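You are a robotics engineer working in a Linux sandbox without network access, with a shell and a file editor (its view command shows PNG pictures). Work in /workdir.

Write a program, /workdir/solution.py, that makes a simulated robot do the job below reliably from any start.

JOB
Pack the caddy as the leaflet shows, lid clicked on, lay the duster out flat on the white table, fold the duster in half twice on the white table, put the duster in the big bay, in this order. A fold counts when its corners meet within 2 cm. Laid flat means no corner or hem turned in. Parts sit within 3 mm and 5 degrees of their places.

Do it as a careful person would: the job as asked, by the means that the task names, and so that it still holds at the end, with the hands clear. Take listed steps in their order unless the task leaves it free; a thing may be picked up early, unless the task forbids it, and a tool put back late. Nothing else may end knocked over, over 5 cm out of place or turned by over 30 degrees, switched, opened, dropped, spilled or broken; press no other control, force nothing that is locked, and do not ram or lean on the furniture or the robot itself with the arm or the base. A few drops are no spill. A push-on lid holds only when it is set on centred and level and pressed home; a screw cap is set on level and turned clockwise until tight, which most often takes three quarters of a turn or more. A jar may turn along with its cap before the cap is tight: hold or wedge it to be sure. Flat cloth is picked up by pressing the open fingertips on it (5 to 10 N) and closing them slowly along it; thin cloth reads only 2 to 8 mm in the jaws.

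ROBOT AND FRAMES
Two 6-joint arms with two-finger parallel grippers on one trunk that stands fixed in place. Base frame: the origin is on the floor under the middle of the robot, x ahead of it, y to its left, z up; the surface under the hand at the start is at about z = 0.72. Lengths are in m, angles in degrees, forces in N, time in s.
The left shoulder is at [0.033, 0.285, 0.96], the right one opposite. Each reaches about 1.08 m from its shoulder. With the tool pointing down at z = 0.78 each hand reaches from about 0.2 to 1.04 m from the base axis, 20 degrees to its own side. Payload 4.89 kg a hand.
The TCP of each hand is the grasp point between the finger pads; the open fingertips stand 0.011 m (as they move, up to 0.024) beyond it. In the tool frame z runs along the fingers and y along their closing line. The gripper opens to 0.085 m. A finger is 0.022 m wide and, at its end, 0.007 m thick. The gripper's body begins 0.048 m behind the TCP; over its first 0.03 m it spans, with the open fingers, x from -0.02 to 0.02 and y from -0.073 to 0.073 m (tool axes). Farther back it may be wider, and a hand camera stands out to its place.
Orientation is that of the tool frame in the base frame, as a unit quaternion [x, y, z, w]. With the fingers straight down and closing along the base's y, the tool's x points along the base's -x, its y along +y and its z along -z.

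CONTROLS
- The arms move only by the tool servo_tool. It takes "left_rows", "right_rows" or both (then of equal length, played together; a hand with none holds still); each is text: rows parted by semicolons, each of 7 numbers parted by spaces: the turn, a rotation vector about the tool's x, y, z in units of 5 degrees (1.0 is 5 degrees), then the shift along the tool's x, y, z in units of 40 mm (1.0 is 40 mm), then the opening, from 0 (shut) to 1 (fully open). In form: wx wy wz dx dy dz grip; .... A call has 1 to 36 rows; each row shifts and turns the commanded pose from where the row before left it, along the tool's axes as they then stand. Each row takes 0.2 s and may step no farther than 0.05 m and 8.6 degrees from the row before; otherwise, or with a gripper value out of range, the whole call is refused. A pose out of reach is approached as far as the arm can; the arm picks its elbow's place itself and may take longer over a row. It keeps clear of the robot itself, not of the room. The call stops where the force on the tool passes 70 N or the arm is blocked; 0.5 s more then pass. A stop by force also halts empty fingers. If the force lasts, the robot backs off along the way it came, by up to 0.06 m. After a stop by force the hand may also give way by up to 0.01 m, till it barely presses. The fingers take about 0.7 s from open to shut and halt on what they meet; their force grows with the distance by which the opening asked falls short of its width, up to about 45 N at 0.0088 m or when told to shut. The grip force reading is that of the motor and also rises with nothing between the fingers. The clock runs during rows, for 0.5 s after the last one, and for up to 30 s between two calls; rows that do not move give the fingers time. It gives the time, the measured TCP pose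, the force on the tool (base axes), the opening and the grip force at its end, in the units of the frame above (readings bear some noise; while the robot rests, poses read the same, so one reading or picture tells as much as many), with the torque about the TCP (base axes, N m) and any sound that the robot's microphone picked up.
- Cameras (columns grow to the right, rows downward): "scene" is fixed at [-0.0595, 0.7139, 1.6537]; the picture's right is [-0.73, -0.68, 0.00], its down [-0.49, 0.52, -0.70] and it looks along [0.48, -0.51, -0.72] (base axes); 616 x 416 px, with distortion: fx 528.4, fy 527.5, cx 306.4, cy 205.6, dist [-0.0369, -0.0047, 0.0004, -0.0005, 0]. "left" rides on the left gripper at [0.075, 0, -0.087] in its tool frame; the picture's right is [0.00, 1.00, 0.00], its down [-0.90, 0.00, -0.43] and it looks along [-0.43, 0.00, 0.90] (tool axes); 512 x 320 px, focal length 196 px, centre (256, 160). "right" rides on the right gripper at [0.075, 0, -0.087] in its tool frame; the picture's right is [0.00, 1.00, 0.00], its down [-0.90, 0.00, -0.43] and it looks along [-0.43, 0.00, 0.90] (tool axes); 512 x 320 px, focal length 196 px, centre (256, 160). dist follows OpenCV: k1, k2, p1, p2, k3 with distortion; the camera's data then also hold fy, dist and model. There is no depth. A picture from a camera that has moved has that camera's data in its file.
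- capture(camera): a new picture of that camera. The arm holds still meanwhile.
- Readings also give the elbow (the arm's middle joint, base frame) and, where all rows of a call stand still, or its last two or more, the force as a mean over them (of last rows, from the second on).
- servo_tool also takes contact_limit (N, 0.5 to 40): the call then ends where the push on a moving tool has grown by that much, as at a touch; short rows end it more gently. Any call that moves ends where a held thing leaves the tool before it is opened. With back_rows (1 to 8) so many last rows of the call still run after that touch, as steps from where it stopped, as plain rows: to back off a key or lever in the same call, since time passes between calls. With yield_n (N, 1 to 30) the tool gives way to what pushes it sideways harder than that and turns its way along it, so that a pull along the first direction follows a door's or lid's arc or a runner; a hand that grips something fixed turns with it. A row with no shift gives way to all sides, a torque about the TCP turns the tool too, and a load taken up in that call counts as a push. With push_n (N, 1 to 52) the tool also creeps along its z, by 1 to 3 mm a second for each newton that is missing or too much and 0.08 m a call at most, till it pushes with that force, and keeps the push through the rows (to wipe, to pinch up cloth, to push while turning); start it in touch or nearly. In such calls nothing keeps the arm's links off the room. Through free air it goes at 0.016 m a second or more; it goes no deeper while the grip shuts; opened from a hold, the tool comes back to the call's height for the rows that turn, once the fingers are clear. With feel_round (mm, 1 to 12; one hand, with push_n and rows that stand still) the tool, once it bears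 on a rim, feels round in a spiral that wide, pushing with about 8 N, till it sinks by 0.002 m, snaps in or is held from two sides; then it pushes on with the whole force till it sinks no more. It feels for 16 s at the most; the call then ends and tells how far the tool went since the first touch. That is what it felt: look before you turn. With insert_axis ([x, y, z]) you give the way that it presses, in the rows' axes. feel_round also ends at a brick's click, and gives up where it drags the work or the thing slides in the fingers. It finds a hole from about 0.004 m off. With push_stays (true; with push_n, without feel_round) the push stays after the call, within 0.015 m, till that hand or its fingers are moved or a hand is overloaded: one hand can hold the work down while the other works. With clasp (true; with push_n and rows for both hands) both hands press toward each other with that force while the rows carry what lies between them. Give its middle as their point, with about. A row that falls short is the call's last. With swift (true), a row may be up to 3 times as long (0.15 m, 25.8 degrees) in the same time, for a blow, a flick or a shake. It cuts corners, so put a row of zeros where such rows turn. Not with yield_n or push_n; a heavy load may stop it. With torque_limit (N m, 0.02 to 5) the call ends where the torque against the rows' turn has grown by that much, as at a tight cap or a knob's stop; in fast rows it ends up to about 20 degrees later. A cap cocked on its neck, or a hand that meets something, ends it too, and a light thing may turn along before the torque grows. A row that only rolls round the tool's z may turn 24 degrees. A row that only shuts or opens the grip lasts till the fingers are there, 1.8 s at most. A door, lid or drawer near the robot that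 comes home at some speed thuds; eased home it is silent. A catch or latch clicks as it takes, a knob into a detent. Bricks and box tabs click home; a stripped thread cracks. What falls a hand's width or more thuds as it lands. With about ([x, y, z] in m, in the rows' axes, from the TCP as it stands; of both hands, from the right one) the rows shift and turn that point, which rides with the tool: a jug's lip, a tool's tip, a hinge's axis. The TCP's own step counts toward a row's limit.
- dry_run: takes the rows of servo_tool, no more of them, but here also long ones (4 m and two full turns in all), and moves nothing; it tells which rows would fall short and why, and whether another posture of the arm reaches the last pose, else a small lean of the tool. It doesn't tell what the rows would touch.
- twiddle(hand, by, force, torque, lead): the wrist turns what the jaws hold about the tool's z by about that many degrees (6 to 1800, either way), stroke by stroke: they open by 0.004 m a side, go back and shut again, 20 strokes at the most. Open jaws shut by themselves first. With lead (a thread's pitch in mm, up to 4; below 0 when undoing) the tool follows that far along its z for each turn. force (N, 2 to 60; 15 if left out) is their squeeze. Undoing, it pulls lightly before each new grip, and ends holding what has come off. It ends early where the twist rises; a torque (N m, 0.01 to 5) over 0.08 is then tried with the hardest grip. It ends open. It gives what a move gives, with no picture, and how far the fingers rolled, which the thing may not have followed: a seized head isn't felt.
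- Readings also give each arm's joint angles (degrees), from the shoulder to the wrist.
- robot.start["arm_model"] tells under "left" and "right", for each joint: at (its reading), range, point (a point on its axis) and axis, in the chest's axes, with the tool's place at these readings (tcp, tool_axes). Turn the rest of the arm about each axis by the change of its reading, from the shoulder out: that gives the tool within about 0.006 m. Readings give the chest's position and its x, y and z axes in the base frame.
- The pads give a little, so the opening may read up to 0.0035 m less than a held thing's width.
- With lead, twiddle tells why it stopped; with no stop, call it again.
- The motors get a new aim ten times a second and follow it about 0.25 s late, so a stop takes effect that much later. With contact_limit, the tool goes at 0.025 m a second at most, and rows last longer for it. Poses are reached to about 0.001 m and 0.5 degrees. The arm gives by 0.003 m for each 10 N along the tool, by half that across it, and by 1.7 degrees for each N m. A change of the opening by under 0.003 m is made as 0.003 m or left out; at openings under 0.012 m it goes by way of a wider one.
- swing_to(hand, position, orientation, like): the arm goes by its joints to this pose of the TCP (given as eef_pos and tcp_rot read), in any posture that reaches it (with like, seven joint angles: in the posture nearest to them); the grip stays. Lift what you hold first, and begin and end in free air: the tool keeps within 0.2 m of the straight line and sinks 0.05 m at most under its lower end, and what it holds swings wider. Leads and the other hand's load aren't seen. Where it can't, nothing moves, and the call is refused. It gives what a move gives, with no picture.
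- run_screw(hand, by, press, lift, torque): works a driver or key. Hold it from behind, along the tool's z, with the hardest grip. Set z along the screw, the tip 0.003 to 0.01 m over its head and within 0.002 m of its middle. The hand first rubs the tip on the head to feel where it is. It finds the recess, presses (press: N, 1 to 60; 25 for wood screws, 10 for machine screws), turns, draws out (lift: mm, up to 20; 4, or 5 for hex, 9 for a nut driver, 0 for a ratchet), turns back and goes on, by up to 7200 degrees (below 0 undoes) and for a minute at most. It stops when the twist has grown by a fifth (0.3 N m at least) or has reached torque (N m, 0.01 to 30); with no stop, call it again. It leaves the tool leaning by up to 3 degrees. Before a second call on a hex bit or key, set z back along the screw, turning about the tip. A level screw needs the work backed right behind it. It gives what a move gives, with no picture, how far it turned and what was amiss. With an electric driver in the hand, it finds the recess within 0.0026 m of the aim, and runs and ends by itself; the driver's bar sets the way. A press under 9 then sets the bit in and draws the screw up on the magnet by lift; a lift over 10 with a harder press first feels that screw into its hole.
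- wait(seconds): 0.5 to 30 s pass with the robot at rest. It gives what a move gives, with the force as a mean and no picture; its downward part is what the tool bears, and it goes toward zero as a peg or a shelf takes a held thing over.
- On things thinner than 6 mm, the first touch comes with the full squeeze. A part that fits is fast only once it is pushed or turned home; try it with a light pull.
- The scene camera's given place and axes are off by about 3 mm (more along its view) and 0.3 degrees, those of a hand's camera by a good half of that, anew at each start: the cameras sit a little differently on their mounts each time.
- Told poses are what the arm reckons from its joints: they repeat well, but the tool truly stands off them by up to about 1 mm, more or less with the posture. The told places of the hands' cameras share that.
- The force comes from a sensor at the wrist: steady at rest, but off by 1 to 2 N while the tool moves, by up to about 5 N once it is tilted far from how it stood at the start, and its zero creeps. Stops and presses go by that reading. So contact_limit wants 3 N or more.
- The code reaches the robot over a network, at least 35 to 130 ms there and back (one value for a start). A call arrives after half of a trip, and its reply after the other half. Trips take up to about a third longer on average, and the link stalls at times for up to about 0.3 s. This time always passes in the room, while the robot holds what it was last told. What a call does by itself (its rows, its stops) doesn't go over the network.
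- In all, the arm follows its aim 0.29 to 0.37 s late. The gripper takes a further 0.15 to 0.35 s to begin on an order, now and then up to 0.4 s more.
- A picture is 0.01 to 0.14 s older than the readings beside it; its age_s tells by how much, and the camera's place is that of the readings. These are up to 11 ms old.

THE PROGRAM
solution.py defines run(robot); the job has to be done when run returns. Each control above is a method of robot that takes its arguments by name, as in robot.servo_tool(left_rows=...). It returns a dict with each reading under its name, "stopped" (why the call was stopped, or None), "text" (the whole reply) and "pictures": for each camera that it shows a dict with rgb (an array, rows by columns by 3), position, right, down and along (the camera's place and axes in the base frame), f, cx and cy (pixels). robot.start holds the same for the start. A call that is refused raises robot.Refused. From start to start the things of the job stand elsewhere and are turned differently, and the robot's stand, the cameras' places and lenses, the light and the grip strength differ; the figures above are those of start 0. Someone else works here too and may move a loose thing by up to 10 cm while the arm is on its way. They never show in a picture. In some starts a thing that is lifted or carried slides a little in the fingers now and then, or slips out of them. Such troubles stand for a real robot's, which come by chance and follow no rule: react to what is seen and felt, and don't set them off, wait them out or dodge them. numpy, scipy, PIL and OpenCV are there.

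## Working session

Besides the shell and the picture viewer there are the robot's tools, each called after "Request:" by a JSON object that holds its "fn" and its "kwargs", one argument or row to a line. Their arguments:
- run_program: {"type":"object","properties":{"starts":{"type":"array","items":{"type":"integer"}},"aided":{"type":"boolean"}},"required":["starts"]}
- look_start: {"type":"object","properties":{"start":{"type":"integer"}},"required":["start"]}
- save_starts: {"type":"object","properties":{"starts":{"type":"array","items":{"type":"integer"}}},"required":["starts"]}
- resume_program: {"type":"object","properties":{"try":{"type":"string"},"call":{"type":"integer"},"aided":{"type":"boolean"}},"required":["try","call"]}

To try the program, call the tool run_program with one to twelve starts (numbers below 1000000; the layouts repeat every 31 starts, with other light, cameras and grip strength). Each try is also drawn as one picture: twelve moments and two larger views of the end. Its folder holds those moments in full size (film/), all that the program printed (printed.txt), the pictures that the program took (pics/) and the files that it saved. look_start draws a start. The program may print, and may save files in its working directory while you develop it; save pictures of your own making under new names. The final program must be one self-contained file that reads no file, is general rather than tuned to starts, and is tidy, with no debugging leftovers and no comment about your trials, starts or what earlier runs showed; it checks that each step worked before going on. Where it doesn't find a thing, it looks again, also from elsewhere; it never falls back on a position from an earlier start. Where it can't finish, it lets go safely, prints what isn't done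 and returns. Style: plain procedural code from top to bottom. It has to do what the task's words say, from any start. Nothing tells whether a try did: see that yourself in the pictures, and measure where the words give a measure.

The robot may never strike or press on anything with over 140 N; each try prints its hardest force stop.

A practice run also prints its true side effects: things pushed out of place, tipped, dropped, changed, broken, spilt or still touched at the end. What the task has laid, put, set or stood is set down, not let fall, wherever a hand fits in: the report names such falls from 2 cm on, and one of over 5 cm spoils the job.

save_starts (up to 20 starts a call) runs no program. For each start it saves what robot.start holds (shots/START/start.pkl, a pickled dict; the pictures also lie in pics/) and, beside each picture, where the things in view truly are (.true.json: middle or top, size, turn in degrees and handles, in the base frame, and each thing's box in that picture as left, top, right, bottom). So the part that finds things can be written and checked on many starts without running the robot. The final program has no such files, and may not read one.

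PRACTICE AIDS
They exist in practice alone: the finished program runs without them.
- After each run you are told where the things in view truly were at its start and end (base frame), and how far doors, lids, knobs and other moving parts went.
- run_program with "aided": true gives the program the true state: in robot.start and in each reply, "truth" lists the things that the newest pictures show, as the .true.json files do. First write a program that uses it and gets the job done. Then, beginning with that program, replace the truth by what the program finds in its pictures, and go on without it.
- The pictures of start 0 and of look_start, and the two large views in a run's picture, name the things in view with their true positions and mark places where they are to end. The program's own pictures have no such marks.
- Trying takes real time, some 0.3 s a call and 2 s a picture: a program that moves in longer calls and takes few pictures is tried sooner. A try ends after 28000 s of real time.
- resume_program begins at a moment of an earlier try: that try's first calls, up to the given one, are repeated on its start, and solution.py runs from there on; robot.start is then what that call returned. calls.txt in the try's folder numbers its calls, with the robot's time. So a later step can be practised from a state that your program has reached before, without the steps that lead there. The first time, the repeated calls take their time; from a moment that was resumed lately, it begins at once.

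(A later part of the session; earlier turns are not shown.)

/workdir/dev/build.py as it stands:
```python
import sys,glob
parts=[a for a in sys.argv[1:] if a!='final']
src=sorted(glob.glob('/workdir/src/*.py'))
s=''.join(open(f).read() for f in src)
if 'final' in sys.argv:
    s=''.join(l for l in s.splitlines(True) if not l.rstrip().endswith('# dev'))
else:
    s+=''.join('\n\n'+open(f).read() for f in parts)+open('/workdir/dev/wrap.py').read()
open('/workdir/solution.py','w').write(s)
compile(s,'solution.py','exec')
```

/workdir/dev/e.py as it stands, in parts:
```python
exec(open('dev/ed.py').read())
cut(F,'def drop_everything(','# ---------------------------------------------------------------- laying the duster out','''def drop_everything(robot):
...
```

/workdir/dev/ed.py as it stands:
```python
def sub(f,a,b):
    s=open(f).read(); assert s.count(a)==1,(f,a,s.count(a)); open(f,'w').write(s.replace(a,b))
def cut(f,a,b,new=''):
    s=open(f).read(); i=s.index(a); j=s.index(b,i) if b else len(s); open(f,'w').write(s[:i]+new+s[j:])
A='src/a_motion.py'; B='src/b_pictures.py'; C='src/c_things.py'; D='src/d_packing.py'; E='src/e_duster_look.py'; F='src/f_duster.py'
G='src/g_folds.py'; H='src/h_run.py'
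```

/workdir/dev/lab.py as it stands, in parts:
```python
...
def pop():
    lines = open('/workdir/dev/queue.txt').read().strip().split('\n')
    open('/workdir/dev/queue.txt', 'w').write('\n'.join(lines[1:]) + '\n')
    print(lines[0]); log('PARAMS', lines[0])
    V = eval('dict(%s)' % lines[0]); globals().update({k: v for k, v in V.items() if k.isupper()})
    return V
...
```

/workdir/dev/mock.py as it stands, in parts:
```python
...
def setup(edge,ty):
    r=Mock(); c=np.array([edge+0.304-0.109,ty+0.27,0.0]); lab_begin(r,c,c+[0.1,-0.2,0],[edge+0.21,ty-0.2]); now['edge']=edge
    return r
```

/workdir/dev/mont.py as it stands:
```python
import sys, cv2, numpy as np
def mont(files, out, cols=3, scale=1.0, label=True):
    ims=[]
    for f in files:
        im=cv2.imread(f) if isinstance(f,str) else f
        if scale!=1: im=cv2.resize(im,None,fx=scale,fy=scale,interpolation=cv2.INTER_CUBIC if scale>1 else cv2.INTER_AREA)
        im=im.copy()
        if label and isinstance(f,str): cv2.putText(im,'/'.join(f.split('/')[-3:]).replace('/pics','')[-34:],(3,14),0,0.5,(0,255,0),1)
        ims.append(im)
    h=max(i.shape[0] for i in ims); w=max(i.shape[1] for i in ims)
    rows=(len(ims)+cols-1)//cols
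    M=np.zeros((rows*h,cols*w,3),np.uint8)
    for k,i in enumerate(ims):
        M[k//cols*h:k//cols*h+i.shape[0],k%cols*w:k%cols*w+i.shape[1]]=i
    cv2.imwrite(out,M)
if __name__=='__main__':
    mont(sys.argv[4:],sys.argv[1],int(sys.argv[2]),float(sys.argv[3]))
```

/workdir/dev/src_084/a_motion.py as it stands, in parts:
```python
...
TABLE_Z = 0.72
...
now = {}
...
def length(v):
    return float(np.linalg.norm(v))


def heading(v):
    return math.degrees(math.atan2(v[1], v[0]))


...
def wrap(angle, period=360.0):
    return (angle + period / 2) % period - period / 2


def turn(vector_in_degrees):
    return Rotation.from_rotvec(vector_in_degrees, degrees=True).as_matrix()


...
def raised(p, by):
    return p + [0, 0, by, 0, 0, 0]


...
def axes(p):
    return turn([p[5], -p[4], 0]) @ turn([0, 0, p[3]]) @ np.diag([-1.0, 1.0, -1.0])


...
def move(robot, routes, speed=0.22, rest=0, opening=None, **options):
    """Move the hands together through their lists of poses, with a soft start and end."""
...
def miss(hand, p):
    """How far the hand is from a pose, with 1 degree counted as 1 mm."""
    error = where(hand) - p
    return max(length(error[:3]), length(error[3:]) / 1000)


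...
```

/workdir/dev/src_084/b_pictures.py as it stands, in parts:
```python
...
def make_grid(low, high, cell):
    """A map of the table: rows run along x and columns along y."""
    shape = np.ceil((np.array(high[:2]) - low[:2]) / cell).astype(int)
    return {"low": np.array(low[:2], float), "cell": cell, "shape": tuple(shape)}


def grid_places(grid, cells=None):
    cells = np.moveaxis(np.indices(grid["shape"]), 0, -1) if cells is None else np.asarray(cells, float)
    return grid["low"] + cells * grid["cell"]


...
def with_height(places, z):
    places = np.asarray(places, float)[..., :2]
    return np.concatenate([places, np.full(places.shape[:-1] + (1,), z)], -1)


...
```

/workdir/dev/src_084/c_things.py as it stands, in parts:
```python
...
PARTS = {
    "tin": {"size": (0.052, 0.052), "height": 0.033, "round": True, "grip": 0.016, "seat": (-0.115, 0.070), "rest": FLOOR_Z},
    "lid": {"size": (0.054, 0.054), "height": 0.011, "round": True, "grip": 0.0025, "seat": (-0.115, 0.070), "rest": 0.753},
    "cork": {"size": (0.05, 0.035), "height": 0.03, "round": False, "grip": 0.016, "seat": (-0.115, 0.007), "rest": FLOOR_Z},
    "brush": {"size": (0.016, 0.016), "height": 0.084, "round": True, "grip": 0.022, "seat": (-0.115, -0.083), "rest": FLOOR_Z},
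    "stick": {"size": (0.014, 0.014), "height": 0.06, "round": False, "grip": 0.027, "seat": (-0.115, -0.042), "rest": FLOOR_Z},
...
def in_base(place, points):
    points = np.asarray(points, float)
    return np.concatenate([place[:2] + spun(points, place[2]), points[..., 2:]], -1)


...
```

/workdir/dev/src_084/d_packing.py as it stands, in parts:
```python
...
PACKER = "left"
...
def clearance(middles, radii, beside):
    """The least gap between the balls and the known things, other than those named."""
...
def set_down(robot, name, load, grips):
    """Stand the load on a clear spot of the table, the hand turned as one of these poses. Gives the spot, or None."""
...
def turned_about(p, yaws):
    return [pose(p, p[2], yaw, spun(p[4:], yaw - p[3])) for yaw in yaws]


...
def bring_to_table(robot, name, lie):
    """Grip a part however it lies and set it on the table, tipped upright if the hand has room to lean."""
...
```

View /workdir/runs/084_start1004/film.png

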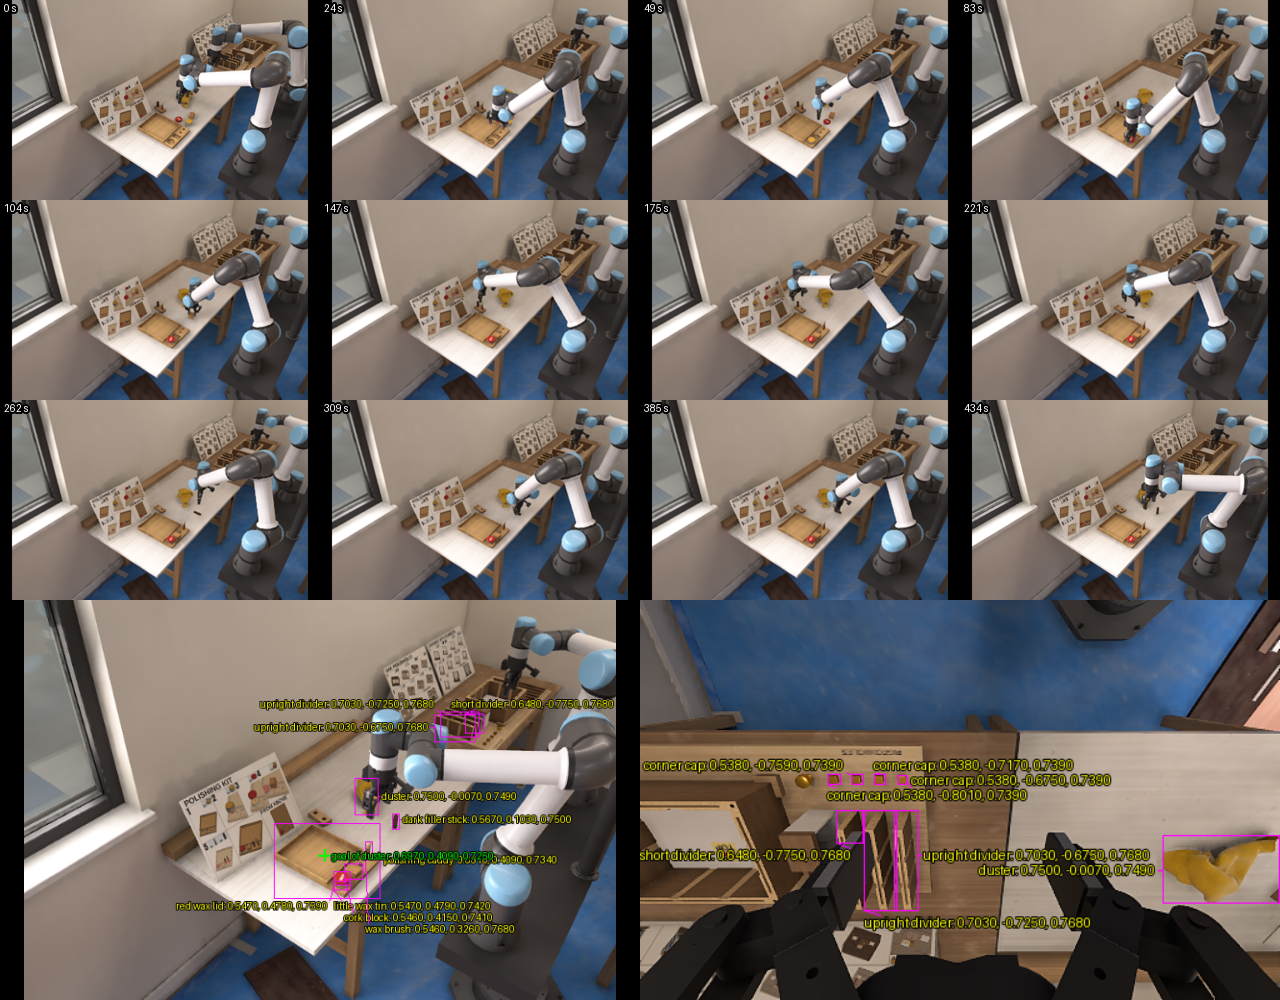

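```bash
cd /workdir; cat src/d_packing.py | cut -c1-220 | head -290
```

```text
# ---------------------------------------------------------------- finding the way among the things

PACKER = "left"


def gripper_balls(p, gap):
    """The hand as balls: their middles in the base frame and their radii."""
    half, tip = gap / 2, tip_length(gap)
    balls = [(x, side * (half + 0.004), z, 0.004) for x in (-0.007, 0.0, 0.007) for side in (-1, 1) for z in (tip - 0.004, tip - 0.018)]
    balls += [(0.0, side * y, z, radius) for side in (-1, 1) for y, z, radius in
              ((half + 0.011, tip - 0.036, 0.013), (half / 2 + 0.034, -0.04, 0.016), (0.053, -0.066, 0.02), (0.018, -0.066, 0.02))]
    balls += [(0.0, 0.0, -0.11, 0.042)] + [(0.08, y, -0.1, 0.02) for y in (-0.02, 0.02)]
    balls = np.array(balls)
    return p[:3] + balls[:, :3] @ axes(p).T, balls[:, 3]


def clearance(middles, radii, beside):
    """The least gap between the balls and the known things, other than those named."""
    things = []
    for name, place in now["places"].items():
        if name == "caddy":
            things += [(place, CADDY_SIZE, PLATE_Z, False),
                       (np.append(in_base(place, BAY_MIDDLE), place[2]), (0.23, CADDY_SIZE[1]), WALL_Z, False)] * (name not in beside)
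        elif name == "holder":
            things.append((place, HOLDER_SIZE, HOLDER_Z, False))
        elif name not in beside:
            part = PARTS[name]
            things.append((place, part["size"], now["feet"][name] + part["height"], part["round"]))
    least = 1.0
    for place, size, top, rounded in things:
        local = spun(middles[:, :2] - place[:2], -place[2])
        aside = np.linalg.norm(local, axis=1) - size[0] / 2 if rounded else np.linalg.norm(np.maximum(np.abs(local) - np.array(size) / 2, 0), axis=1)
        least = min(least, (np.hypot(np.maximum(aside, 0), np.maximum(middles[:, 2] - top, 0)) - radii).min())
    if now.get("heap") is not None:
        aside = np.linalg.norm(middles[:, None, :2] - now["heap"], axis=2).min(1)
        least = min(least, (np.hypot(aside, np.maximum(middles[:, 2] - 0.745, 0)) - radii).min() + 0.006)
    return least


def way_round(a, b):
    """The level stations from pose a to pose b that keep the hand away from the leaflet behind the caddy."""
    caddy = now["places"]["caddy"]
    local = [spun(p[:2] - caddy[:2], -caddy[2]) for p in (a, b)]
    if max(local[0][0], local[1][0]) < 0.1 or max(local[0][1], local[1][1]) < -0.2:
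        return [a, b]
    corner = in_base(caddy, [0.05, min(local[0][1], local[1][1])])
    return [a, np.concatenate([corner, (a[2:] + b[2:]) / 2]), b]


def travel(robot, p, **options):
    """Bring the empty packing hand to a pose, over the top of everything on the table."""
    here = where(PACKER)
    z = max(0.86, here[2], p[2])
    stations = way_round(at_height(here, z), at_height(p, z)) if length(here[:2] - p[:2]) > 0.03 else []
    go(robot, {PACKER: [leaned_to_reach(PACKER, station) for station in stations] + [p]}, rest=1, **options)


def look_over(robot, spot, height=0.45):
    p = viewpoint(PACKER, np.array(spot, float), height)
    here = where(PACKER)
    go(robot, {PACKER: [leaned_to_reach(PACKER, at_height(here, max(here[2], min(p[2], 1.05)))), p],
               "right": [at_height(where("right"), max(1.0, where("right")[2])), rest_pose("right")]}, rest=1, opening=FULL_OPEN)
    return snap(robot, PACKER)


# ---------------------------------------------------------------- looking for things

def find_caddy(robot):
    """Find the caddy from high above, and give the views that were taken."""
    views = []
    for spot in ((0.44, 0.12), (0.68, 0.08), (0.6, 0.35), (0.6, -0.15)):
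        views.append(look_over(robot, spot))
        place = find_thing(views, "caddy", (0.25, -0.3), (1.0, 0.7), (4, 2)) if len(views) > 1 else None
        if place is not None:
            now["places"]["caddy"] = place
            return views
    raise Trouble("the caddy is not to be seen")


def find_parts(robot, names, views=()):
    """Find loose things from high above, looking from more places while any is missing."""
    caddy, views, missing = now["places"]["caddy"], list(views), list(names)
    if len(views) < 2 or caddy[0] > 0.6:
        views.append(look_over(robot, caddy[:2] + [0.12, -0.24]))
    for spot in ((-0.08, -0.24), (0.2, -0.3), (0.0, -0.45), (0.0, 0.0), None):
        for name in list(missing):
            place = find_thing(views, name, caddy[:2] + [-0.2, -0.6], caddy[:2] + [0.38, -0.11], (3, 2))
            if place is not None:
                missing.remove(name)
                note_place(views, name, place)
        if not missing:
            outline = duster_outline(views, caddy[:2] + [0.0, -0.46])
            now["heap"] = None if outline is None else outline[::10]
            return
        if spot:
            views = views[-1:] + [look_over(robot, caddy[:2] + spot, 0.4)]
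    raise Trouble("the %s is not to be seen" % missing[0])


def note_place(views, name, place):
    if name == "holder":
        fill_holder(views, place)
    else:
        now["places"][name], now["feet"][name] = place, TABLE_Z


def caddy_views(views, held=()):
    hiding = [standing_solid(name, 0.003) for name in now["packed"]] + list(held)
    return [covered(view, hiding) for view in views]


def learn_camera(robot):
    """See the pockets from three sides, which tells how the hand's camera really sits on its mount."""
    for _ in range(3):
        caddy = now["places"]["caddy"]
        views = []
        for yaw in (-80, 0, 100):
            travel(robot, leaned_to_reach(PACKER, pose(in_base(caddy, [-0.1, -0.01]), 0.82, yaw)))
            views.append(snap(robot, PACKER))
        fit = fit_outlines(caddy_views(views), caddy, outline_model("caddy"), (10, 5, 2, 2), ["mount"])
        log("MOUNT", fit["mount"], fit["match"], fit["place"])  # dev
        if fit["match"] > 0.8:
            now["places"]["caddy"], now["mount"][PACKER] = fit["place"], now["mount"][PACKER] + fit["mount"]
            return
        find_caddy(robot)
    raise Trouble("the caddy's pockets do not show clearly")


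# ---------------------------------------------------------------- taking a part

def hold_of(p, xy, foot):
    """A hand's pose as it would be if the part that it grips stood at the origin and the hand headed along x."""
    return pose(spun(p[:2] - xy, -p[3]), p[2] - foot, 0.0, spun(p[4:], -p[3]))


def holding_at(hold, place, z):
    """The hand's pose that puts the foot of the held part at a place."""
    return pose(in_base(place, hold[:2]), z + hold[2], place[2], spun(hold[4:], place[2]))


def held_foot(hold, p):
    return np.append(p[:2] - spun(hold[:2], p[3]), p[3]), p[2] - hold[2]


def seated_pose(name, hold):
    """The hand's pose that seats a part. The stick goes in with the jaws across the row of pockets."""
    return holding_at(hold, seat_of(name) + [0, 0, -90 if name == "stick" else 0], PARTS[name]["rest"])


def plan_grasp(name):
    """The pose and opening for taking a part, clear of its neighbours and with the least lean, and what it will read.

    A cork that is only in reach by its ends is taken so, to be brought nearer."""
    part, place, foot = PARTS[name], now["places"][name], now["feet"][name]
    options = []
    for yaw in np.arange(-110, 151, 10) if part["round"] else wrap(place[2], 90) + np.arange(-90, 181, 90):
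        by_ends = name == "cork" and abs(wrap(yaw - place[2], 180)) > 45
        thick = part["size"][0 if by_ends else 1]
        for p in level_poses(PACKER, place[:2], foot + part["grip"], yaw, thick, most=40):
            if by_ends or reachable(PACKER, seated_pose(name, hold_of(p, place[:2], foot))):
                for spare in (0.024, 0.012):
                    room = min(clearance(*gripper_balls(raised(p, up), thick + spare), [name]) for up in (0.0, 0.015))
                    cost = abs(yaw - 20) / 200 + length(p[4:]) / 25 + max(0.0, 0.008 - room) / 0.003 + (0.024 - spare) * 40
                    options.append((cost + 2 * by_ends, p, thick + spare, thick))
                break
    if not options:
        raise Trouble("the %s is out of reach" % name)
    return min(options, key=lambda option: option[0])[1:]


def hover_over(name, p):
    return leaned_to_reach(PACKER, at_height(p, max(p[2] + 0.03, now["feet"][name] + PARTS[name]["height"] + 0.042)))


def look_closely(robot, name):
    """Hover over a part till it is seen right under the hand. Gives the plan to take it, or None."""
    slim = name in ("brush", "stick")
    for _ in range(4):
        p = plan_grasp(name)[0]
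        over, views = hover_over(name, p), []
        for yaw in (math.copysign(65, 40 - p[3]), 0)[not slim:]:
            travel(robot, leaned_to_reach(PACKER, over + [0, 0, 0, yaw, 0, 0]), opening=FULL_OPEN)
            views.append(snap(robot, PACKER))
        sought = "holder" if name in now["in holder"] else name
        if sought in TOPS:
            known = now["places"][sought]
            fit = fit_outlines(views[-1:], known, outline_model(sought), (9, 4, 2))
            place = fit["place"] if fit["match"] > 0.85 else find_thing(views[-1:], sought, known[:2] - 0.14, known[:2] + 0.14, (7, 3, 2))
            if place is None:
                find_parts(robot, [sought])
                continue
            note_place(views, sought, place)
        if slim:
            fit = fit_outlines(views, now["places"][name], outline_model(name, now["feet"][name]), (5, 2, 2))
            log("SLIM", name, fit["place"] - now["places"][name], fit["match"])  # dev
            if fit["match"] < 0.55:
                continue
            now["places"][name] = fit["place"] if sought == name else np.append(fit["place"][:2], now["places"][name][2])
        grasp = plan_grasp(name)
        if length(grasp[0][:2] - over[:2]) < 0.012:
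            if ("colours", name) not in now:
                learn_colours(views, name)
            return grasp
    return None


def holds():
    return abs(width(PACKER) - now["thick"]) < 0.004


def grip_at(robot, p, over, gap, thick, doubt=0.004):
    """Go from a pose over a part down onto it and shut the jaws. Tells whether they hold it; if not, they come back."""
    now["thick"] = thick
    go(robot, {PACKER: over}, opening=gap, rest=1)
    if not move(robot, {PACKER: p}, contact_limit=5, rest=1) or miss(PACKER, p) < 0.005:
        set_jaws(robot, [PACKER], max(0.0, thick - 0.012), 3)
        move(robot, {PACKER: where(PACKER)}, opening=0.0)
        now["felt"] = width(PACKER)
        if abs(width(PACKER) - thick) < doubt:
            now["thick"] = width(PACKER) if doubt > 0.004 else thick
            return True
    set_jaws(robot, [PACKER], gap)
    move(robot, {PACKER: np.atleast_2d(over)[::-1]})
    return False


def take(robot, name):
    """Grip a part that stands on the table or in the holder. Gives the hold, or None."""
    for _ in range(3):
        grasp = look_closely(robot, name)
        if grasp is None:
            break
        p, gap, thick = grasp
        top = now["feet"][name] + PARTS[name]["height"]
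        if grip_at(robot, p, [hover_over(name, p), at_height(p, max(p[2], top + 0.03))], gap, thick):
            grip, place = where(PACKER), now["places"][name]
            across = toward(grip[3] + 90)
            return hold_of(grip, place[:2] + across * ((grip[:2] - place[:2]) @ across + now["jaws off"]), now["feet"][name])
    return None


# ---------------------------------------------------------------- putting a part in

def carry(robot, name, load, goal):
    """Carry a load, given as points in the tool's axes, to a pose, as low as the things on the way allow.

    Tells whether it is still held."""
    here = where(PACKER)
    stations = way_round(here, at_height(goal, here[2]))
    route = np.vstack([np.linspace(a, b, 20) for a, b in zip(stations, stations[1:])])
    for p in route:
        while p[2] < 0.9:
            points = p[:3] + load @ axes(p).T
            if min(clearance(*gripper_balls(p, now["thick"]), [name]), clearance(points, 0.0, [name]), points[:, 2].min() - TABLE_Z) > 0.01:
                break
            p[2] += 0.003
    route[:, 2] = np.maximum.accumulate(ndimage.maximum_filter1d(route[:, 2], 5))
    stopped = move(robot, {PACKER: route[0]}, speed=0.08) or move(robot, {PACKER: [*route, goal]}, speed=0.15, rest=1)
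    if stopped and holds():
        move(robot, {PACKER: [at_height(where(PACKER), route[-1, 2]), route[-1], goal]}, speed=0.1, rest=1)
    if holds() and miss(PACKER, goal) > 0.008:
        raise Trouble("the %s could not be carried to its place" % name)
    return holds()


def load_of(name, hold):
    return (part_solid(name, 0.0)[::5 if PARTS[name]["round"] else 1] - hold[:3]) @ axes(hold)


def note_caddy(place):
    now["places"]["caddy"] = place
    now["places"].update({name: seat_of(name) for name in now["packed"]})


def refit_caddy(view, hiding):
    """Correct the caddy's place from a close view. Tells whether it showed there."""
    fit = refit(caddy_views([view], hiding), now["places"]["caddy"], outline_model("caddy"))
    log("CADDY", fit["place"] - now["places"]["caddy"], fit["match"])  # dev
    shows = fit["match"] > (0.5 if length(fit["place"][:2] - now["places"]["caddy"][:2]) < 0.003 else 0.75)
    if shows:
        note_caddy(fit["place"])
    return shows


def aim(robot, name, hold):
    """Hold the part over its seat and see the two together. Gives the hold as it is seen, or None if the part is no longer held.

    A part that has slid far in the jaws is set down."""
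```

```bash
cd /workdir; cat src/d_packing.py | cut -c1-220 | tail -n +291; sed -n 1,45p src/c_things.py
```

```text
    for _ in range(4):
        over = raised(seated_pose(name, hold), 0.024 if name == "lid" else 0.036)
        if not carry(robot, name, load_of(name, hold), over):
            return None
        view = snap(robot, PACKER)
        place, foot = held_foot(hold, view["pose"])
        if name in ("tin", "lid"):
            fit = refit([view], place, outline_model(name, foot), ["rise"])
            off = spun(fit["place"][:2] - place[:2], -place[2])
            log("HELD", name, off, fit["rise"], fit["match"])  # dev
            if fit["match"] > 0.7:
                hold = hold - [*off, fit["rise"], 0, 0, 0]
                if length(off) > 0.005 or fit["rise"] < -0.007:
                    set_down(robot, name, load_of(name, hold), turned_about(hold, (0, 40)))
                    return None
                now["jaws off"] = np.clip(now["jaws off"] + off[1], -0.002, 0.002)
        if refit_caddy(view, [in_base(place, part_solid(name, foot, 0.004))]):
            return hold
        if move(robot, {PACKER: leaned_to_reach(PACKER, raised(over, 0.1))}, rest=1):
            return None
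        spot = now["places"]["caddy"][:2]
        place, foot = held_foot(hold, where(PACKER))
        view = covered(snap(robot, PACKER), [in_base(place, part_solid(name, foot, 0.004))])
        place = find_thing([view], "caddy", spot - 0.14, spot + 0.14, (8, 4, 2))
        if place is not None:
            note_caddy(place)
    raise Trouble("the caddy does not show clearly")


def lower_in(robot, name, seated):
    """Lower the held part into its seat, feeling round if it meets the rim. Tells whether it got past the rim."""
    rim = 0.006 if name == "lid" else PLATE_Z - FLOOR_Z
    move(robot, {PACKER: [at_height(seated, where(PACKER)[2] - 0.006), raised(seated, -0.003)]}, contact_limit=5)
    for radius, enough in ((2, 0.003), (4, rim - 0.0035)):
        log("DEPTH", name, where(PACKER)[:3] - seated[:3])  # dev
        if where(PACKER)[2] - seated[2] > enough and holds():
            down = (axes(where(PACKER)).T @ [0.0, 0.0, -1.0]).tolist()
            play(robot, {PACKER: [(where(PACKER), 0.0)] * 2}, push_n=12, feel_round=radius, insert_axis=down)
    return where(PACKER)[2] - seated[2] < rim - 0.002 and holds()


def release(robot, rise):
    """Open the jaws a little and draw them up off the part."""
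    set_jaws(robot, [PACKER], now["thick"] + 0.009)
    move(robot, {PACKER: leaned_to_reach(PACKER, raised(where(PACKER), rise))}, speed=0.12)
    set_jaws(robot, [PACKER], FULL_OPEN)


def set_down(robot, name, load, grips):
    """Stand the load on a clear spot of the table, the hand turned as one of these poses. Gives the spot, or None."""
    options = []
    for grip in grips:
        points = load @ axes(grip).T
        for spot in in_base(now["places"]["caddy"], grid_places(make_grid((-0.12, -0.33), (0.17, -0.16), 0.025)).reshape(-1, 2)):
            p = np.concatenate([spot - points.mean(0)[:2], [TABLE_Z - points[:, 2].min()], grip[3:]])
            if reachable(PACKER, p) and reachable(PACKER, raised(p, 0.03)):
                room = min(0.06, clearance(with_height([spot], TABLE_Z), 0.0, [name]) - 0.02, 3 * clearance(*gripper_balls(p, now["thick"] + 0.01), [name]))
                options.append((0.05 * abs(length(spot - now["shoulder"][PACKER][:2]) - 0.6) + abs(grip[3]) / 20000 - room, p, spot))
    if not options:
        raise Trouble("there is no room to set the %s down" % name)
    _, p, spot = min(options, key=lambda option: option[0])
    if not carry(robot, name, load, raised(p, 0.018)):
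        return None
    move(robot, {PACKER: raised(p, -0.012)}, contact_limit=4)
    release(robot, PARTS[name]["height"] + 0.02)
    return spot


def turned_about(p, yaws):
    return [pose(p, p[2], yaw, spun(p[4:], yaw - p[3])) for yaw in yaws]


# ---------------------------------------------------------------- when a part has got away

def look_for(robot, name):
    """Find how a part lies that is not where it should be, beginning under the hand."""
    spot = tips(PACKER)[:2]
    caddy = now["places"]["caddy"]
    for reach, z, yaws in ((0.1, 0.86, (-60, 25, 110)), (0.3, 1.08, (-60, 25, 110)), (0.1, 0.86, (-90, 0, 90)), (0.4, 1.08, (-90, 0, 90))):
        stand = spot if z < 1 else in_base(caddy, [-0.05, -0.14])
        views = []
        for yaw in yaws:
            travel(robot, leaned_to_reach(PACKER, pose(np.minimum(stand, [caddy[0] + 0.05, 9]) if stand[1] > caddy[1] - 0.18 else stand, z, yaw)), opening=FULL_OPEN)
            views.append(snap(robot, PACKER))
        lie = find_lie(views, name, stand, reach)
        if lie is not None and z < 1 and length(lie[:2] - spot) < 0.07:
            refit_caddy(views[1], [lying(np.vstack(pieces_of(name)) * 1.2, lie)])
            return lie
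        spot = spot if lie is None else lie[:2]
    raise Trouble("the %s got away and is not to be seen" % name)


def own_axes(name, lie):
    """A part's axes as it lies, turned over if it is the same either way up, and its tilt.

    The cork is nearly square in section: it counts as being on its side only if the jaws last found it so."""
    frame = turn(lie[3:])
    if name == "cork" and (abs(frame[2, 1]) > abs(frame[2, 2])) != (0.026 < now["felt"] < 0.0315):
        frame = frame @ turn([90, 0, 0])
    if name in ("cork", "stick") and frame[2, 2] < 0:
        frame = frame * [1, -1, -1]
    return frame, math.degrees(math.acos(np.clip(frame[2, 2], -1, 1)))


def bring_to_table(robot, name, lie):
    """Grip a part however it lies and set it on the table, tipped upright if the hand has room to lean."""
    frame, tilt = own_axes(name, lie)
    corners = lying(np.vstack(pieces_of(name)), lie)
    tipping = 0.0 if tilt < 35 else min(tilt, 112.0 if name == "lid" else 90.0)
    if tipping and tilt < 150:
        headings = heading(frame[:, 2]) + np.array([0, 180])
    else:
        headings = np.arange(0, 360, 20) if PARTS[name]["round"] else heading(frame[:, 0]) + np.arange(0, 360, 90)
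    options = []
    for yaw in wrap(headings - 20) + 20:
        way = toward(yaw) * (-1 if tilt >= 150 or toward(yaw) @ frame[:2, 2] > 0 else 1)
        thick = np.ptp(corners[:, :2] @ toward(yaw + 90))
        for lean, tipped in ((0.55 * tipping, tipping), (0.0, 0.0), (15.0, 0.0), (-15.0, 0.0), (30.0, 0.0), (-30.0, 0.0)):
            spot = lie[:2] + way * min(0.008, PARTS[name]["height"] / 2 - 0.008) * tipped / 90
            for depth in (0.012, 0.002):
                p = tips_pose(spot, max(corners[:, 2].min() + 0.002, lie[2] - depth), yaw, way * lean, thick)
                gap = min(FULL_OPEN, thick + 0.018)
                balls = gripper_balls(p, gap)
                if reachable(PACKER, p) and (balls[0][:, 2] - balls[1])[-2:].min() > TABLE_Z + 0.025:
                    cost = max(0.0, 0.004 - clearance(*balls, [name])) / 0.001 + 2 * (tipped < tipping) + abs(lean) / 200 + abs(yaw) / 400 - 30 * depth
                    options.append((cost, p, gap, thick, p - [0, 0, 0, 0, *(way * tipped)]))
    if not options:
        raise Trouble("the %s lies out of reach" % name)
    _, p, gap, thick, tipped = min(options, key=lambda option: option[0])
    log("BRING", name, tilt, _, p, thick, tipped[4:])  # dev
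    travel(robot, leaned_to_reach(PACKER, raised(p, 0.09)), opening=gap)
    if grip_at(robot, p, raised(p, corners[:, 2].max() - lie[2] + 0.025), gap, thick, 0.009):
        p = where(PACKER)
        if not move(robot, {PACKER: raised(p, 0.004 + 0.035 * (miss(PACKER, tipped) > 0.02))}, speed=0.08):
            set_down(robot, name, (corners - p[:3]) @ axes(p), turned_about(tipped, (-45, 0, 45, 90, 135)))


def recover(robot, name):
    """Find a part that got away and stand it on the table again. Tells whether it turned out to sit in its seat."""
    part = PARTS[name]
    now["in holder"].discard(name)
    for _ in range(6):
        set_jaws(robot, [PACKER], min(FULL_OPEN, width(PACKER) + 0.01))
        move(robot, {PACKER: leaned_to_reach(PACKER, at_height(where(PACKER), max(0.86, where(PACKER)[2])))}, speed=0.12)
        lie = look_for(robot, name)
        frame, tilt = own_axes(name, lie)
        foot = lie[2] - part["height"] / 2
        now["places"][name], now["feet"][name] = np.append(lie[:2], wrap(heading(frame[:, 0]), 180)), TABLE_Z
        if tilt < 12 and length(lie[:2] - seat_of(name)[:2]) < 0.004 and foot < part["rest"] + 0.004:
            return True
        if tilt < 25 and foot < TABLE_Z + 0.008 and clearance(with_height([lie], TABLE_Z), 0.0, list(PARTS)) > part["size"][1] / 2:
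            return False
        bring_to_table(robot, name, lie)
    raise Trouble("the %s could not be stood up again" % name)


# ---------------------------------------------------------------- packing

def sits_right(robot, name):
    """Look at a part that was just let go in its seat: the cork by its colour, the others by their outlines."""
    view, rest = snap(robot, PACKER), PARTS[name]["rest"]
    refit_caddy(view, [in_base(seat_of(name), part_solid(name, rest, 0.004))])
    if name == "cork":
        views = with_likeness([view], name)
        scores = [lie_score(views, pieces_of(name), upright_lie(name, seat_of(name) + [*aside, 0.0], rest))[0]
                  for aside in [(0.0, 0.0)] + [toward(way) * 0.009 for way in range(0, 360, 45)]]
        log("SITS", name, np.array(scores).round())  # dev
        return scores[0] > 0 and np.argmax(scores) == 0
    fit = fit_outlines([view], seat_of(name), outline_model(name, rest), (5, 2))
    log("SITS", name, fit["place"] - seat_of(name), fit["match"])  # dev
    return fit["match"] > 0.4 and length(fit["place"][:2] - seat_of(name)[:2]) < 0.0035


def press_lid(robot):
    """Press the lid home with the shut fingertips. Tells whether it clicked."""
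    top = PARTS["lid"]["rest"] + PARTS["lid"]["height"]
    p = level_pose(PACKER, seat_of("lid")[:2], top + 0.003, 0.0, 0.0)
    go(robot, {PACKER: raised(p, 0.015)}, opening=0.0, rest=2)
    for push in (28, 40):
        go(robot, {PACKER: p}, speed=0.08)
        play(robot, {PACKER: [(p, 0.0)] * 10}, push_n=push)
        move(robot, {PACKER: raised(p, 0.015)}, speed=0.08)
        if now["clicks"]:
            return True
    return False


def cork_is_down(robot):
    """Feel the cork's top with the shut fingertips: with one end on the rim it looks much the same, but stands higher."""
    p = level_pose(PACKER, seat_of("cork")[:2], PARTS["cork"]["rest"] + PARTS["cork"]["height"], 0.0, 0.0)
    go(robot, {PACKER: raised(p, 0.035)}, opening=0.0, rest=2)
    move(robot, {PACKER: raised(p, -0.004)}, contact_limit=4)
    proud = where(PACKER)[2] - p[2]
    log("PROUD", proud)  # dev
    move(robot, {PACKER: raised(p, 0.035)}, speed=0.1)
    return proud < 0.0035


def put_in(robot, name):
    """One try to take a part and seat it. Tells whether it now sits in its seat."""
    hold = take(robot, name)
    if hold is None:
        if ("colours", name) not in now or name in now["in holder"]:
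            raise Trouble("the %s could not be gripped" % name)
        return recover(robot, name)
    now["in holder"].discard(name)
    now["clicks"] = 0
    by_ends = now["thick"] > PARTS[name]["size"][1]
    for _ in range(0 if by_ends else 2):
        hold = aim(robot, name, hold)
        if hold is None:
            return recover(robot, name)
        if lower_in(robot, name, seated_pose(name, hold)):
            release(robot, PARTS[name]["height"] - PARTS[name]["grip"] + 0.025)
            return sits_right(robot, name) or recover(robot, name)
        if not holds():
            return recover(robot, name)
    set_down(robot, name, load_of(name, hold), turned_about(hold, (-50, 130) if by_ends else (0, 40)))
    return recover(robot, name)


def pack(robot, name):
    for _ in range(6):
        if put_in(robot, name):
            now["places"][name], now["feet"][name] = seat_of(name), PARTS[name]["rest"]
            if press_lid(robot) if name == "lid" else name != "cork" or cork_is_down(robot):
                now["packed"].append(name)
                return
            bring_to_table(robot, name, look_for(robot, name))
            recover(robot, name)
    raise Trouble("the %s would not go into its place" % name)


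def pack_caddy(robot):
    views = find_caddy(robot)
    find_parts(robot, ("holder", "cork", "tin", "lid"), views)
    learn_camera(robot)
    for name in PARTS:
        pack(robot, name)


# ---------------------------------------------------------------- the caddy and its parts
# A place is [x, y, heading of the thing's length]. The caddy's own axes run from its middle
# toward the big bay and to the left; seats are given in them.

FLOOR_Z, PLATE_Z, WALL_Z, HOLDER_Z = 0.726, 0.738, 0.748, 0.74
CADDY_SIZE, HOLDER_SIZE = (0.302, 0.212), (0.09, 0.044)
BAY_MIDDLE, BAY_SIZE = (0.036, 0.0), (0.216, 0.198)
PLAY = 0.0012
PARTS = {
    "tin": {"size": (0.052, 0.052), "height": 0.033, "round": True, "grip": 0.016, "seat": (-0.115, 0.070), "rest": FLOOR_Z},
    "lid": {"size": (0.054, 0.054), "height": 0.011, "round": True, "grip": 0.0025, "seat": (-0.115, 0.070), "rest": 0.753},
    "cork": {"size": (0.05, 0.035), "height": 0.03, "round": False, "grip": 0.016, "seat": (-0.115, 0.007), "rest": FLOOR_Z},
    "brush": {"size": (0.016, 0.016), "height": 0.084, "round": True, "grip": 0.022, "seat": (-0.115, -0.083), "rest": FLOOR_Z},
    "stick": {"size": (0.014, 0.014), "height": 0.06, "round": False, "grip": 0.027, "seat": (-0.115, -0.042), "rest": FLOOR_Z},
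}

# Mixes of red, green and blue that read higher on a thing than round it. WOOD mixes their logarithms, so shade does not count.
WARM, RED, DARK, BROWN, WOOD = (1.0, 0.0, -1.0), (1.0, -1.6, 0.6), (-0.4, -0.4, -0.2), (0.4, -0.2, -0.8), (0.6, 0.0, -0.6)

# For each thing's top: its size, its height, and the ranges of its colour's depth and hue.
TOPS = {
    "caddy": (CADDY_SIZE, PLATE_Z, (0.1, 0.5), (0.24, 0.65)),
    "holder": (HOLDER_SIZE, HOLDER_Z, (0.12, 0.4), (0.33, 0.75)),
    "cork": ((0.048, 0.033), 0.75, (0.24, 0.55), (0.34, 0.62)),
    "tin": ((0.046, 0.046), 0.753, (0.3, 0.7), (0.16, 0.4)),
    "lid": ((0.052, 0.052), 0.731, (0.12, 1.0), (0.78, 1.6)),
}


def in_base(place, points):
    points = np.asarray(points, float)
    return np.concatenate([place[:2] + spun(points, place[2]), points[..., 2:]], -1)


def seat_of(name):
    caddy = now["places"]["caddy"]
    return np.append(in_base(caddy, PARTS[name]["seat"]), caddy[2])


def solid(size, levels, rounded=False, middle=(0.0, 0.0)):
    """The corners of an upright box or cylinder, at each of the given heights."""
    unit_shape = [toward(a) for a in range(0, 360, 6)] if rounded else [(1, 1), (-1, 1), (-1, -1), (1, -1)]
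    return np.vstack([with_height(np.array(unit_shape) * size / 2 + middle, z) for z in levels])
```

```bash
cd /workdir; sed -n 70,106p runs/084_start1004/calls.txt | tr '\n' ';'; echo; ls runs/084_start1004/pics | grep png | tr '\n' ' '; python3 - <<'EOF'
import numpy as np, itertools, glob, json
from PIL import Image, ImageDraw
E={1000:[[0.612,0.441,0.734],[0.614,0.447,0.734],[0.616,0.441,0.727],[0.618,0.442,0.727]],1001:[[0.517,0.34,0.74],[0.513,0.337,0.727],[0.518,0.344,0.728],[0.519,0.339,0.727]],1002:[[0.514,0.345,0.727],[0.51,0.348,0.727],[0.503,0.35,0.728],[0.501,0.344,0.737]],1003:[[0.513,0.344,0.727],[0.51,0.333,0.738],[0.51,0.348,0.727],[0.51,0.341,0.727]],1005:[[0.457,0.299,0.728],[0.456,0.295,0.727],[0.461,0.301,0.738],[0.457,0.298,0.737]],1006:[[0.569,0.295,0.727],[0.568,0.296,0.728],[0.564,0.293,0.732],[0.574,0.293,0.727]],1007:[[0.557,0.353,0.735],[0.561,0.345,0.727],[0.563,0.35,0.727],[0.554,0.345,0.735]],1008:[[0.661,0.34,0.737],[0.657,0.341,0.729],[0.663,0.339,0.728],[0.667,0.34,0.727]],1009:[[0.667,0.385,0.727],[0.66,0.378,0.73],[0.662,0.388,0.728],[0.664,0.382,0.727]],1010:[[0.614,0.349,0.738],[0.615,0.346,0.733],[0.621,0.333,0.727],[0.618,0.331,0.726]],1011:[[0.718,0.401,0.727],[0.718,0.399,0.728],[0.715,0.401,0.729],[0.714,0.388,0.736]]}
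print()
for s,k in E.items():
    k=np.array(k); print(s, round(1000*max(np.linalg.norm(a-b) for a,b in itertools.combinations(k,2)),1), round(1000*max(np.linalg.norm((a-b)[:2]) for a,b in itertools.combinations(k,2)),1))
fs=sorted(glob.glob('runs/084_start1004/pics/*_left.png'))
fs=[f for f in fs if int(f.split('/')[-1][:3])>=83]
W=Image.new('RGB',(6*256,((len(fs)+5)//6)*200))
for i,f in enumerate(fs):
    im=Image.open(f).crop((128,40,384,240)); ImageDraw.Draw(im).text((2,2),f.split('/')[-1][:3],fill=(255,0,0)); W.paste(im,(i%6*256,i//6*200))
W.save('dev/m.png'); print(W.size)
EOF
```

```text
70 149.7 s servo_tool;71 153.3 s servo_tool;72 155.1 s servo_tool;73 156.1 s servo_tool;74 157.5 s servo_tool;75 160.7 s servo_tool;76 160.8 s capture;77 163.5 s servo_tool;78 164.9 s servo_tool;79 166.7 s servo_tool;80 168.4 s servo_tool;81 168.6 s capture;82 171.7 s servo_tool;83 171.9 s capture;84 174.7 s servo_tool;85 174.8 s capture;86 176.1 s servo_tool;87 178.7 s servo_tool;88 181.1 s servo_tool;89 182.1 s servo_tool;90 183.5 s servo_tool;91 186.3 s servo_tool;92 187.6 s servo_tool;93 188.7 s servo_tool;94 190.8 s servo_tool;95 190.9 s capture;96 194.3 s servo_tool;97 194.4 s capture;98 197.8 s servo_tool;99 198.0 s capture;100 205.6 s servo_tool;101 205.7 s capture;102 209.2 s servo_tool;103 209.3 s capture;104 212.7 s servo_tool;105 212.8 s capture;106 221.3 s servo_tool;
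000_left.png 000_right.png 000_scene.png 002_left.png 005_left.png 007_left.png 010_left.png 012_left.png 015_left.png 017_left.png 026_left.png 032_left.png 035_left.png 037_left.png 046_left.png 053_left.png 061_left.png 070_left.png 077_left.png 083_left.png 086_left.png 094_left.png 100_left.png 102_left.png 105_left.png 116_left.png 118_left.png 121_left.png 123_left.png 126_left.png 128_left.png 131_left.png 133_left.png 135_left.png 153_left.png 156_left.png 158_left.png 176_left.png 178_left.png 180_left.png 198_left.png 200_left.png 202_left.png 219_left.png 222_left.png 224_left.png 241_left.png 243_left.png 245_left.png 
1000 9.5 6.4
1001 13.9 8.6
1002 16.4 13.0
1003 18.6 15.0
1005 13.5 7.8
1006 11.2 10.0
1007 13.0 10.3
1008 11.7 10.0
1009 10.4 10.2
1010 22.0 18.4
1011 16.3 13.6
(1536, 1000)
```

View /workdir/dev/m.png

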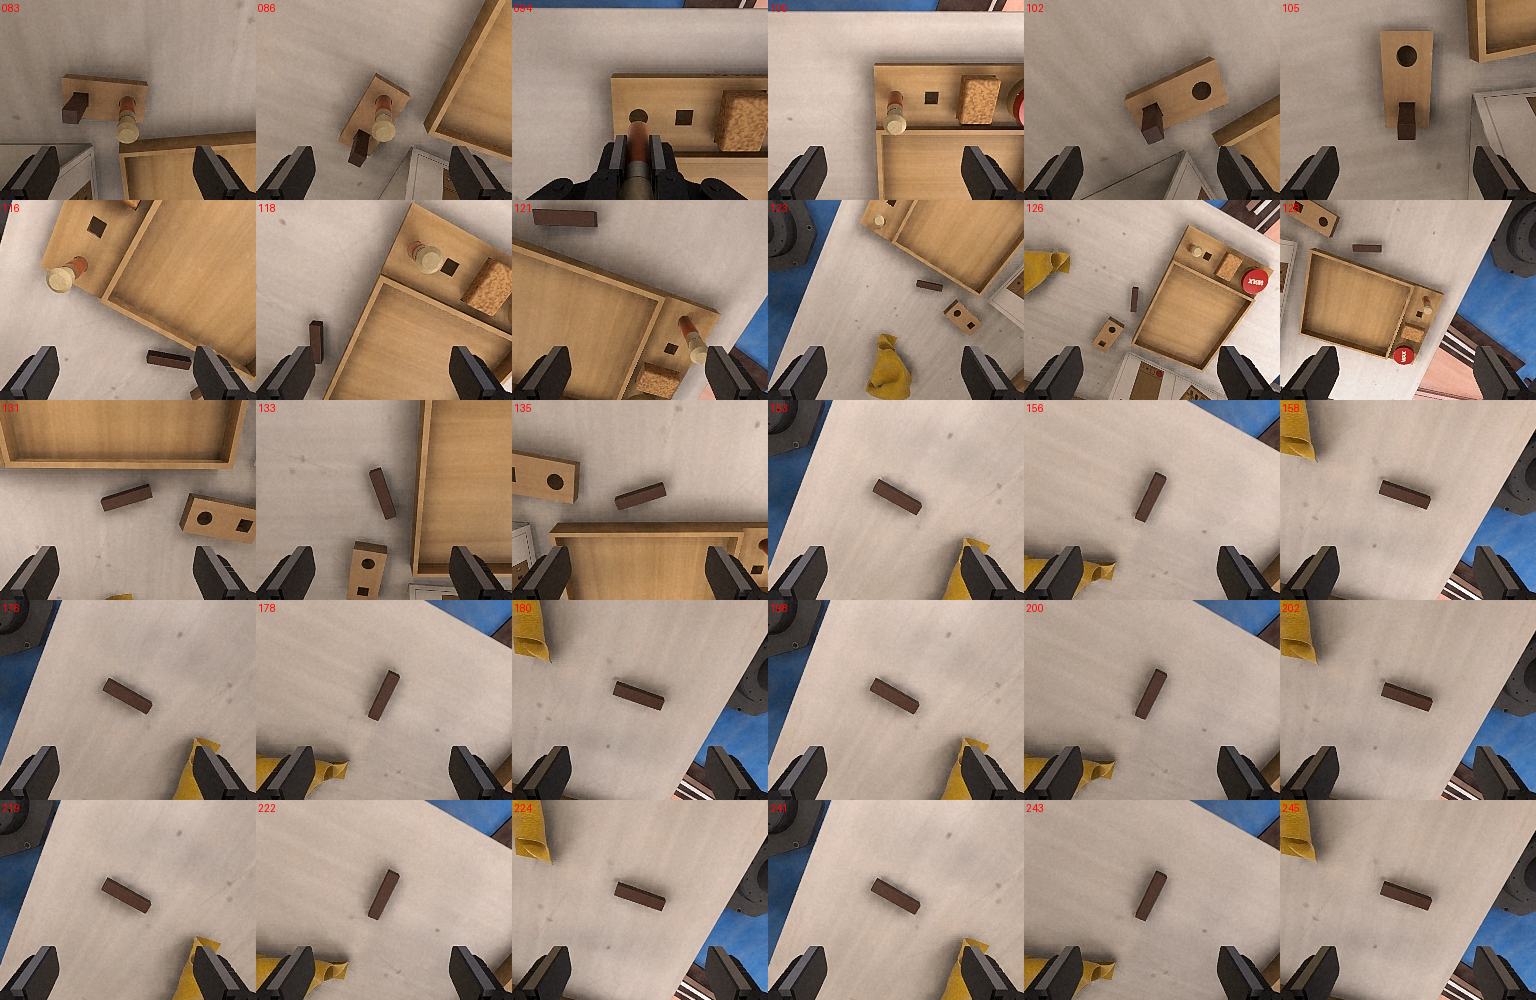

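```bash
cd /workdir; python3 - <<'EOF'
exec(open('dev/ed.py').read())
sub(D,'''    """A part's axes as it lies, turned over if it is the same either way up, and its tilt.
''','''    """A part's axes as it lies, and its tilt. One that is the same either way up has its top upward, or else ahead.
''')
sub(D,'''and frame[2, 2] < 0:''','''and frame[2, 2] + 0.2 * frame[0, 2] < 0:''')
sub(D,'''    """Grip a part however it lies and set it on the table, tipped upright if the hand has room to lean."""''',
'''    """Grip a part however it lies and set it on the table: tipped upright if the hand has room to lean, else turned for the next try."""''')
sub(D,'''        if not move(robot, {PACKER: raised(p, 0.004 + 0.035 * (miss(PACKER, tipped) > 0.02))}, speed=0.08):
            set_down(robot, name, (corners - p[:3]) @ axes(p), turned_about(tipped, (-45, 0, 45, 90, 135)))
''','''        tips_up, yaws = miss(PACKER, tipped) > 0.02, (-45, 0, 45, 90, 135)
        if tipping and not tips_up:
            spins = {yaw: abs(wrap(heading(frame[:, 2]) + yaw - p[3] - now["chance"].choice(TOP_HEADINGS))) for yaw in range(-90, 136, 15)}
            yaws = sorted(spins, key=spins.get)[:2]
        if not move(robot, {PACKER: raised(p, 0.004 + 0.035 * tips_up)}, speed=0.08):
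            set_down(robot, name, (corners - p[:3]) @ axes(p), turned_about(tipped, yaws))
''')
sub(D,'''    now["in holder"].discard(name)
    for _ in range(6):
        set_jaws''','''    now["in holder"].discard(name)
    for _ in range(9):
        set_jaws''')
EOF
cat > dev/t3.py <<'EOF'
from mock import *
import env, sys
G_=bring_to_table.__globals__
G_['TOP_HEADINGS']=[0]
class Stop(Exception): pass
def fake_travel(robot,p,**k):
    f=sys._getframe(1).f_locals; raise Stop(length(f['tipped'][4:]-f['p'][4:])>20)
G_['travel']=fake_travel
for edge,ty in ((0.21,-0.01),(0.313,-0.06),(0.363,0.14),(0.463,0.14),(0.463,-0.06),(0.563,0.04),(0.563,-0.06),(0.563,0.14)):
  for name in ('brush','tin'):
    r=setup(edge,ty); c=now['places']['caddy']; now['places']['holder']=c+[0.15,-0.17,0]; now['places'].pop(name)
    spots=in_base(c, grid_places(make_grid((-0.12, -0.33), (0.17, -0.16), 0.025)).reshape(-1, 2))
    spot=min(spots,key=lambda s:0.05*abs(length(s-now['shoulder']['left'][:2])-0.6)-min(0.06,clearance(with_height([s],TABLE_Z),0.0,[name])-0.02))
    out=''
    for h in range(-180,180,15):
        R=turn([0,0,h])@turn([0,90,0]); lie=np.array([*spot,TABLE_Z+PARTS[name]['size'][1]/2,*Rotation.from_matrix(R).as_rotvec(degrees=True)])
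        try: bring_to_table(r,name,lie)
        except Stop as s: out+=' %d'%h if s.args[0] else ' .'
        except Trouble: out+=' X'
    print(edge,ty,name,np.round(spot,2),out)
EOF
python3 dev/build.py dev/lab.py; cd dev; head -20 env.py; python3 t3.py
```

```text
import glob,pickle,sys,json,os
sys.path.insert(0,'/workdir/dev')
from mont import mont
def log(*a): pass
for f in sorted(glob.glob('/workdir/src/*.py')): exec(compile(open(f).read(),f,'exec'))
now['shoulder']={h:np.array([0.06,0.42*SIDE[h],0.96]) for h in HANDS}
def views(run):
    V=pickle.load(open(run+'/views.pkl','rb'))
    S=pickle.load(open(run+'/start.pkl','rb')) if os.path.exists(run+'/start.pkl') else {}
    for h in HANDS:
        f=glob.glob(run+'/pics/000_%s.png'%h); mine=[v for v in V if v['hand']==h]
        if h in S or f or mine: learn_tint(h, S[h] if h in S else cv2.imread(f[0])[...,::-1] if f else cv2.imdecode(mine[0]['png'],1))
    for v in V:
        v['rgb']=cv2.imdecode(v['png'],1); v['free']=gripper_free(v); v['colour']=balanced(v)
    return V
def runs(n): return sorted(glob.glob('/workdir/runs/%03d_*'%n),key=lambda d:(len(d),d))
def show(colour):
    return np.ascontiguousarray(np.clip(colour[::-1,::-1,::-1]*200,0,255).astype(np.uint8))
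def px(grid,p):
    c=(np.asarray(p)[:2]-grid['low'])/grid['cell']
0.21 -0.01 brush [ 0.41 -0.07]  . . -150 -135 -120 -105 -90 -75 -60 -45 -30 -15 0 15 30 45 60 75 90 105 120 . . .
0.21 -0.01 tin [ 0.41 -0.07]  -180 -165 -150 -135 -120 -105 -90 -75 -60 -45 -30 -15 0 15 30 45 60 75 90 105 120 135 150 165
0.313 -0.06 brush [ 0.44 -0.04]  . . -150 -135 -120 -105 -90 -75 -60 -45 -30 -15 0 15 30 45 60 75 90 105 120 . . .
0.313 -0.06 tin [ 0.44 -0.04]  -180 -165 -150 -135 -120 -105 -90 -75 -60 -45 -30 -15 0 15 30 45 60 75 90 105 120 135 150 165
0.363 0.14 brush [0.59 0.13]  . . -150 -135 -120 -105 -90 -75 -60 -45 -30 -15 0 15 30 45 60 75 90 105 120 135 150 .
0.363 0.14 tin [0.59 0.13]  -180 -165 -150 -135 -120 -105 -90 -75 -60 -45 -30 -15 0 15 30 45 60 75 90 105 120 135 150 165
0.463 0.14 brush [0.59 0.13]  . . -150 -135 -120 -105 -90 -75 -60 -45 -30 -15 0 15 30 45 60 75 90 105 120 135 150 .
0.463 0.14 tin [0.59 0.13]  -180 -165 -150 -135 -120 -105 -90 -75 -60 -45 -30 -15 0 15 30 45 60 75 90 105 120 135 150 165
0.463 -0.06 brush [0.54 0.01]  . . -150 -135 -120 -105 -90 -75 -60 -45 -30 -15 0 15 30 45 60 75 90 105 120 135 . .
0.463 -0.06 tin [0.54 0.01]  -180 -165 -150 -135 -120 -105 -90 -75 -60 -45 -30 -15 0 15 30 45 60 . . 105 120 135 150 165
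0.563 0.04 brush [0.64 0.1 ]  . . -150 -135 -120 -105 -90 -75 -60 -45 -30 -15 0 15 30 45 60 75 90 105 120 135 150 .
0.563 0.04 tin [0.64 0.1 ]  -180 -165 -150 -135 -120 -105 -90 -75 -60 -45 -30 -15 0 15 30 45 60 . . 105 120 135 150 165
0.563 -0.06 brush [0.64 0.01]  . . -150 -135 -120 -105 -90 -75 . . . . 0 15 30 45 60 75 90 105 120 135 . .
0.563 -0.06 tin [0.64 0.01]  -180 -165 -150 -135 -120 -105 -90 -75 . . . . 0 15 30 45 60 . . 105 120 135 150 165
0.563 0.14 brush [0.64 0.2 ]  . . -150 -135 -120 -105 -90 -75 -60 -45 -30 -15 0 15 30 45 60 75 90 105 120 135 150 .
0.563 0.14 tin [0.64 0.2 ]  -180 -165 -150 -135 -120 -105 -90 -75 -60 -45 -30 -15 0 15 30 45 60 . . 105 120 135 150 165
```

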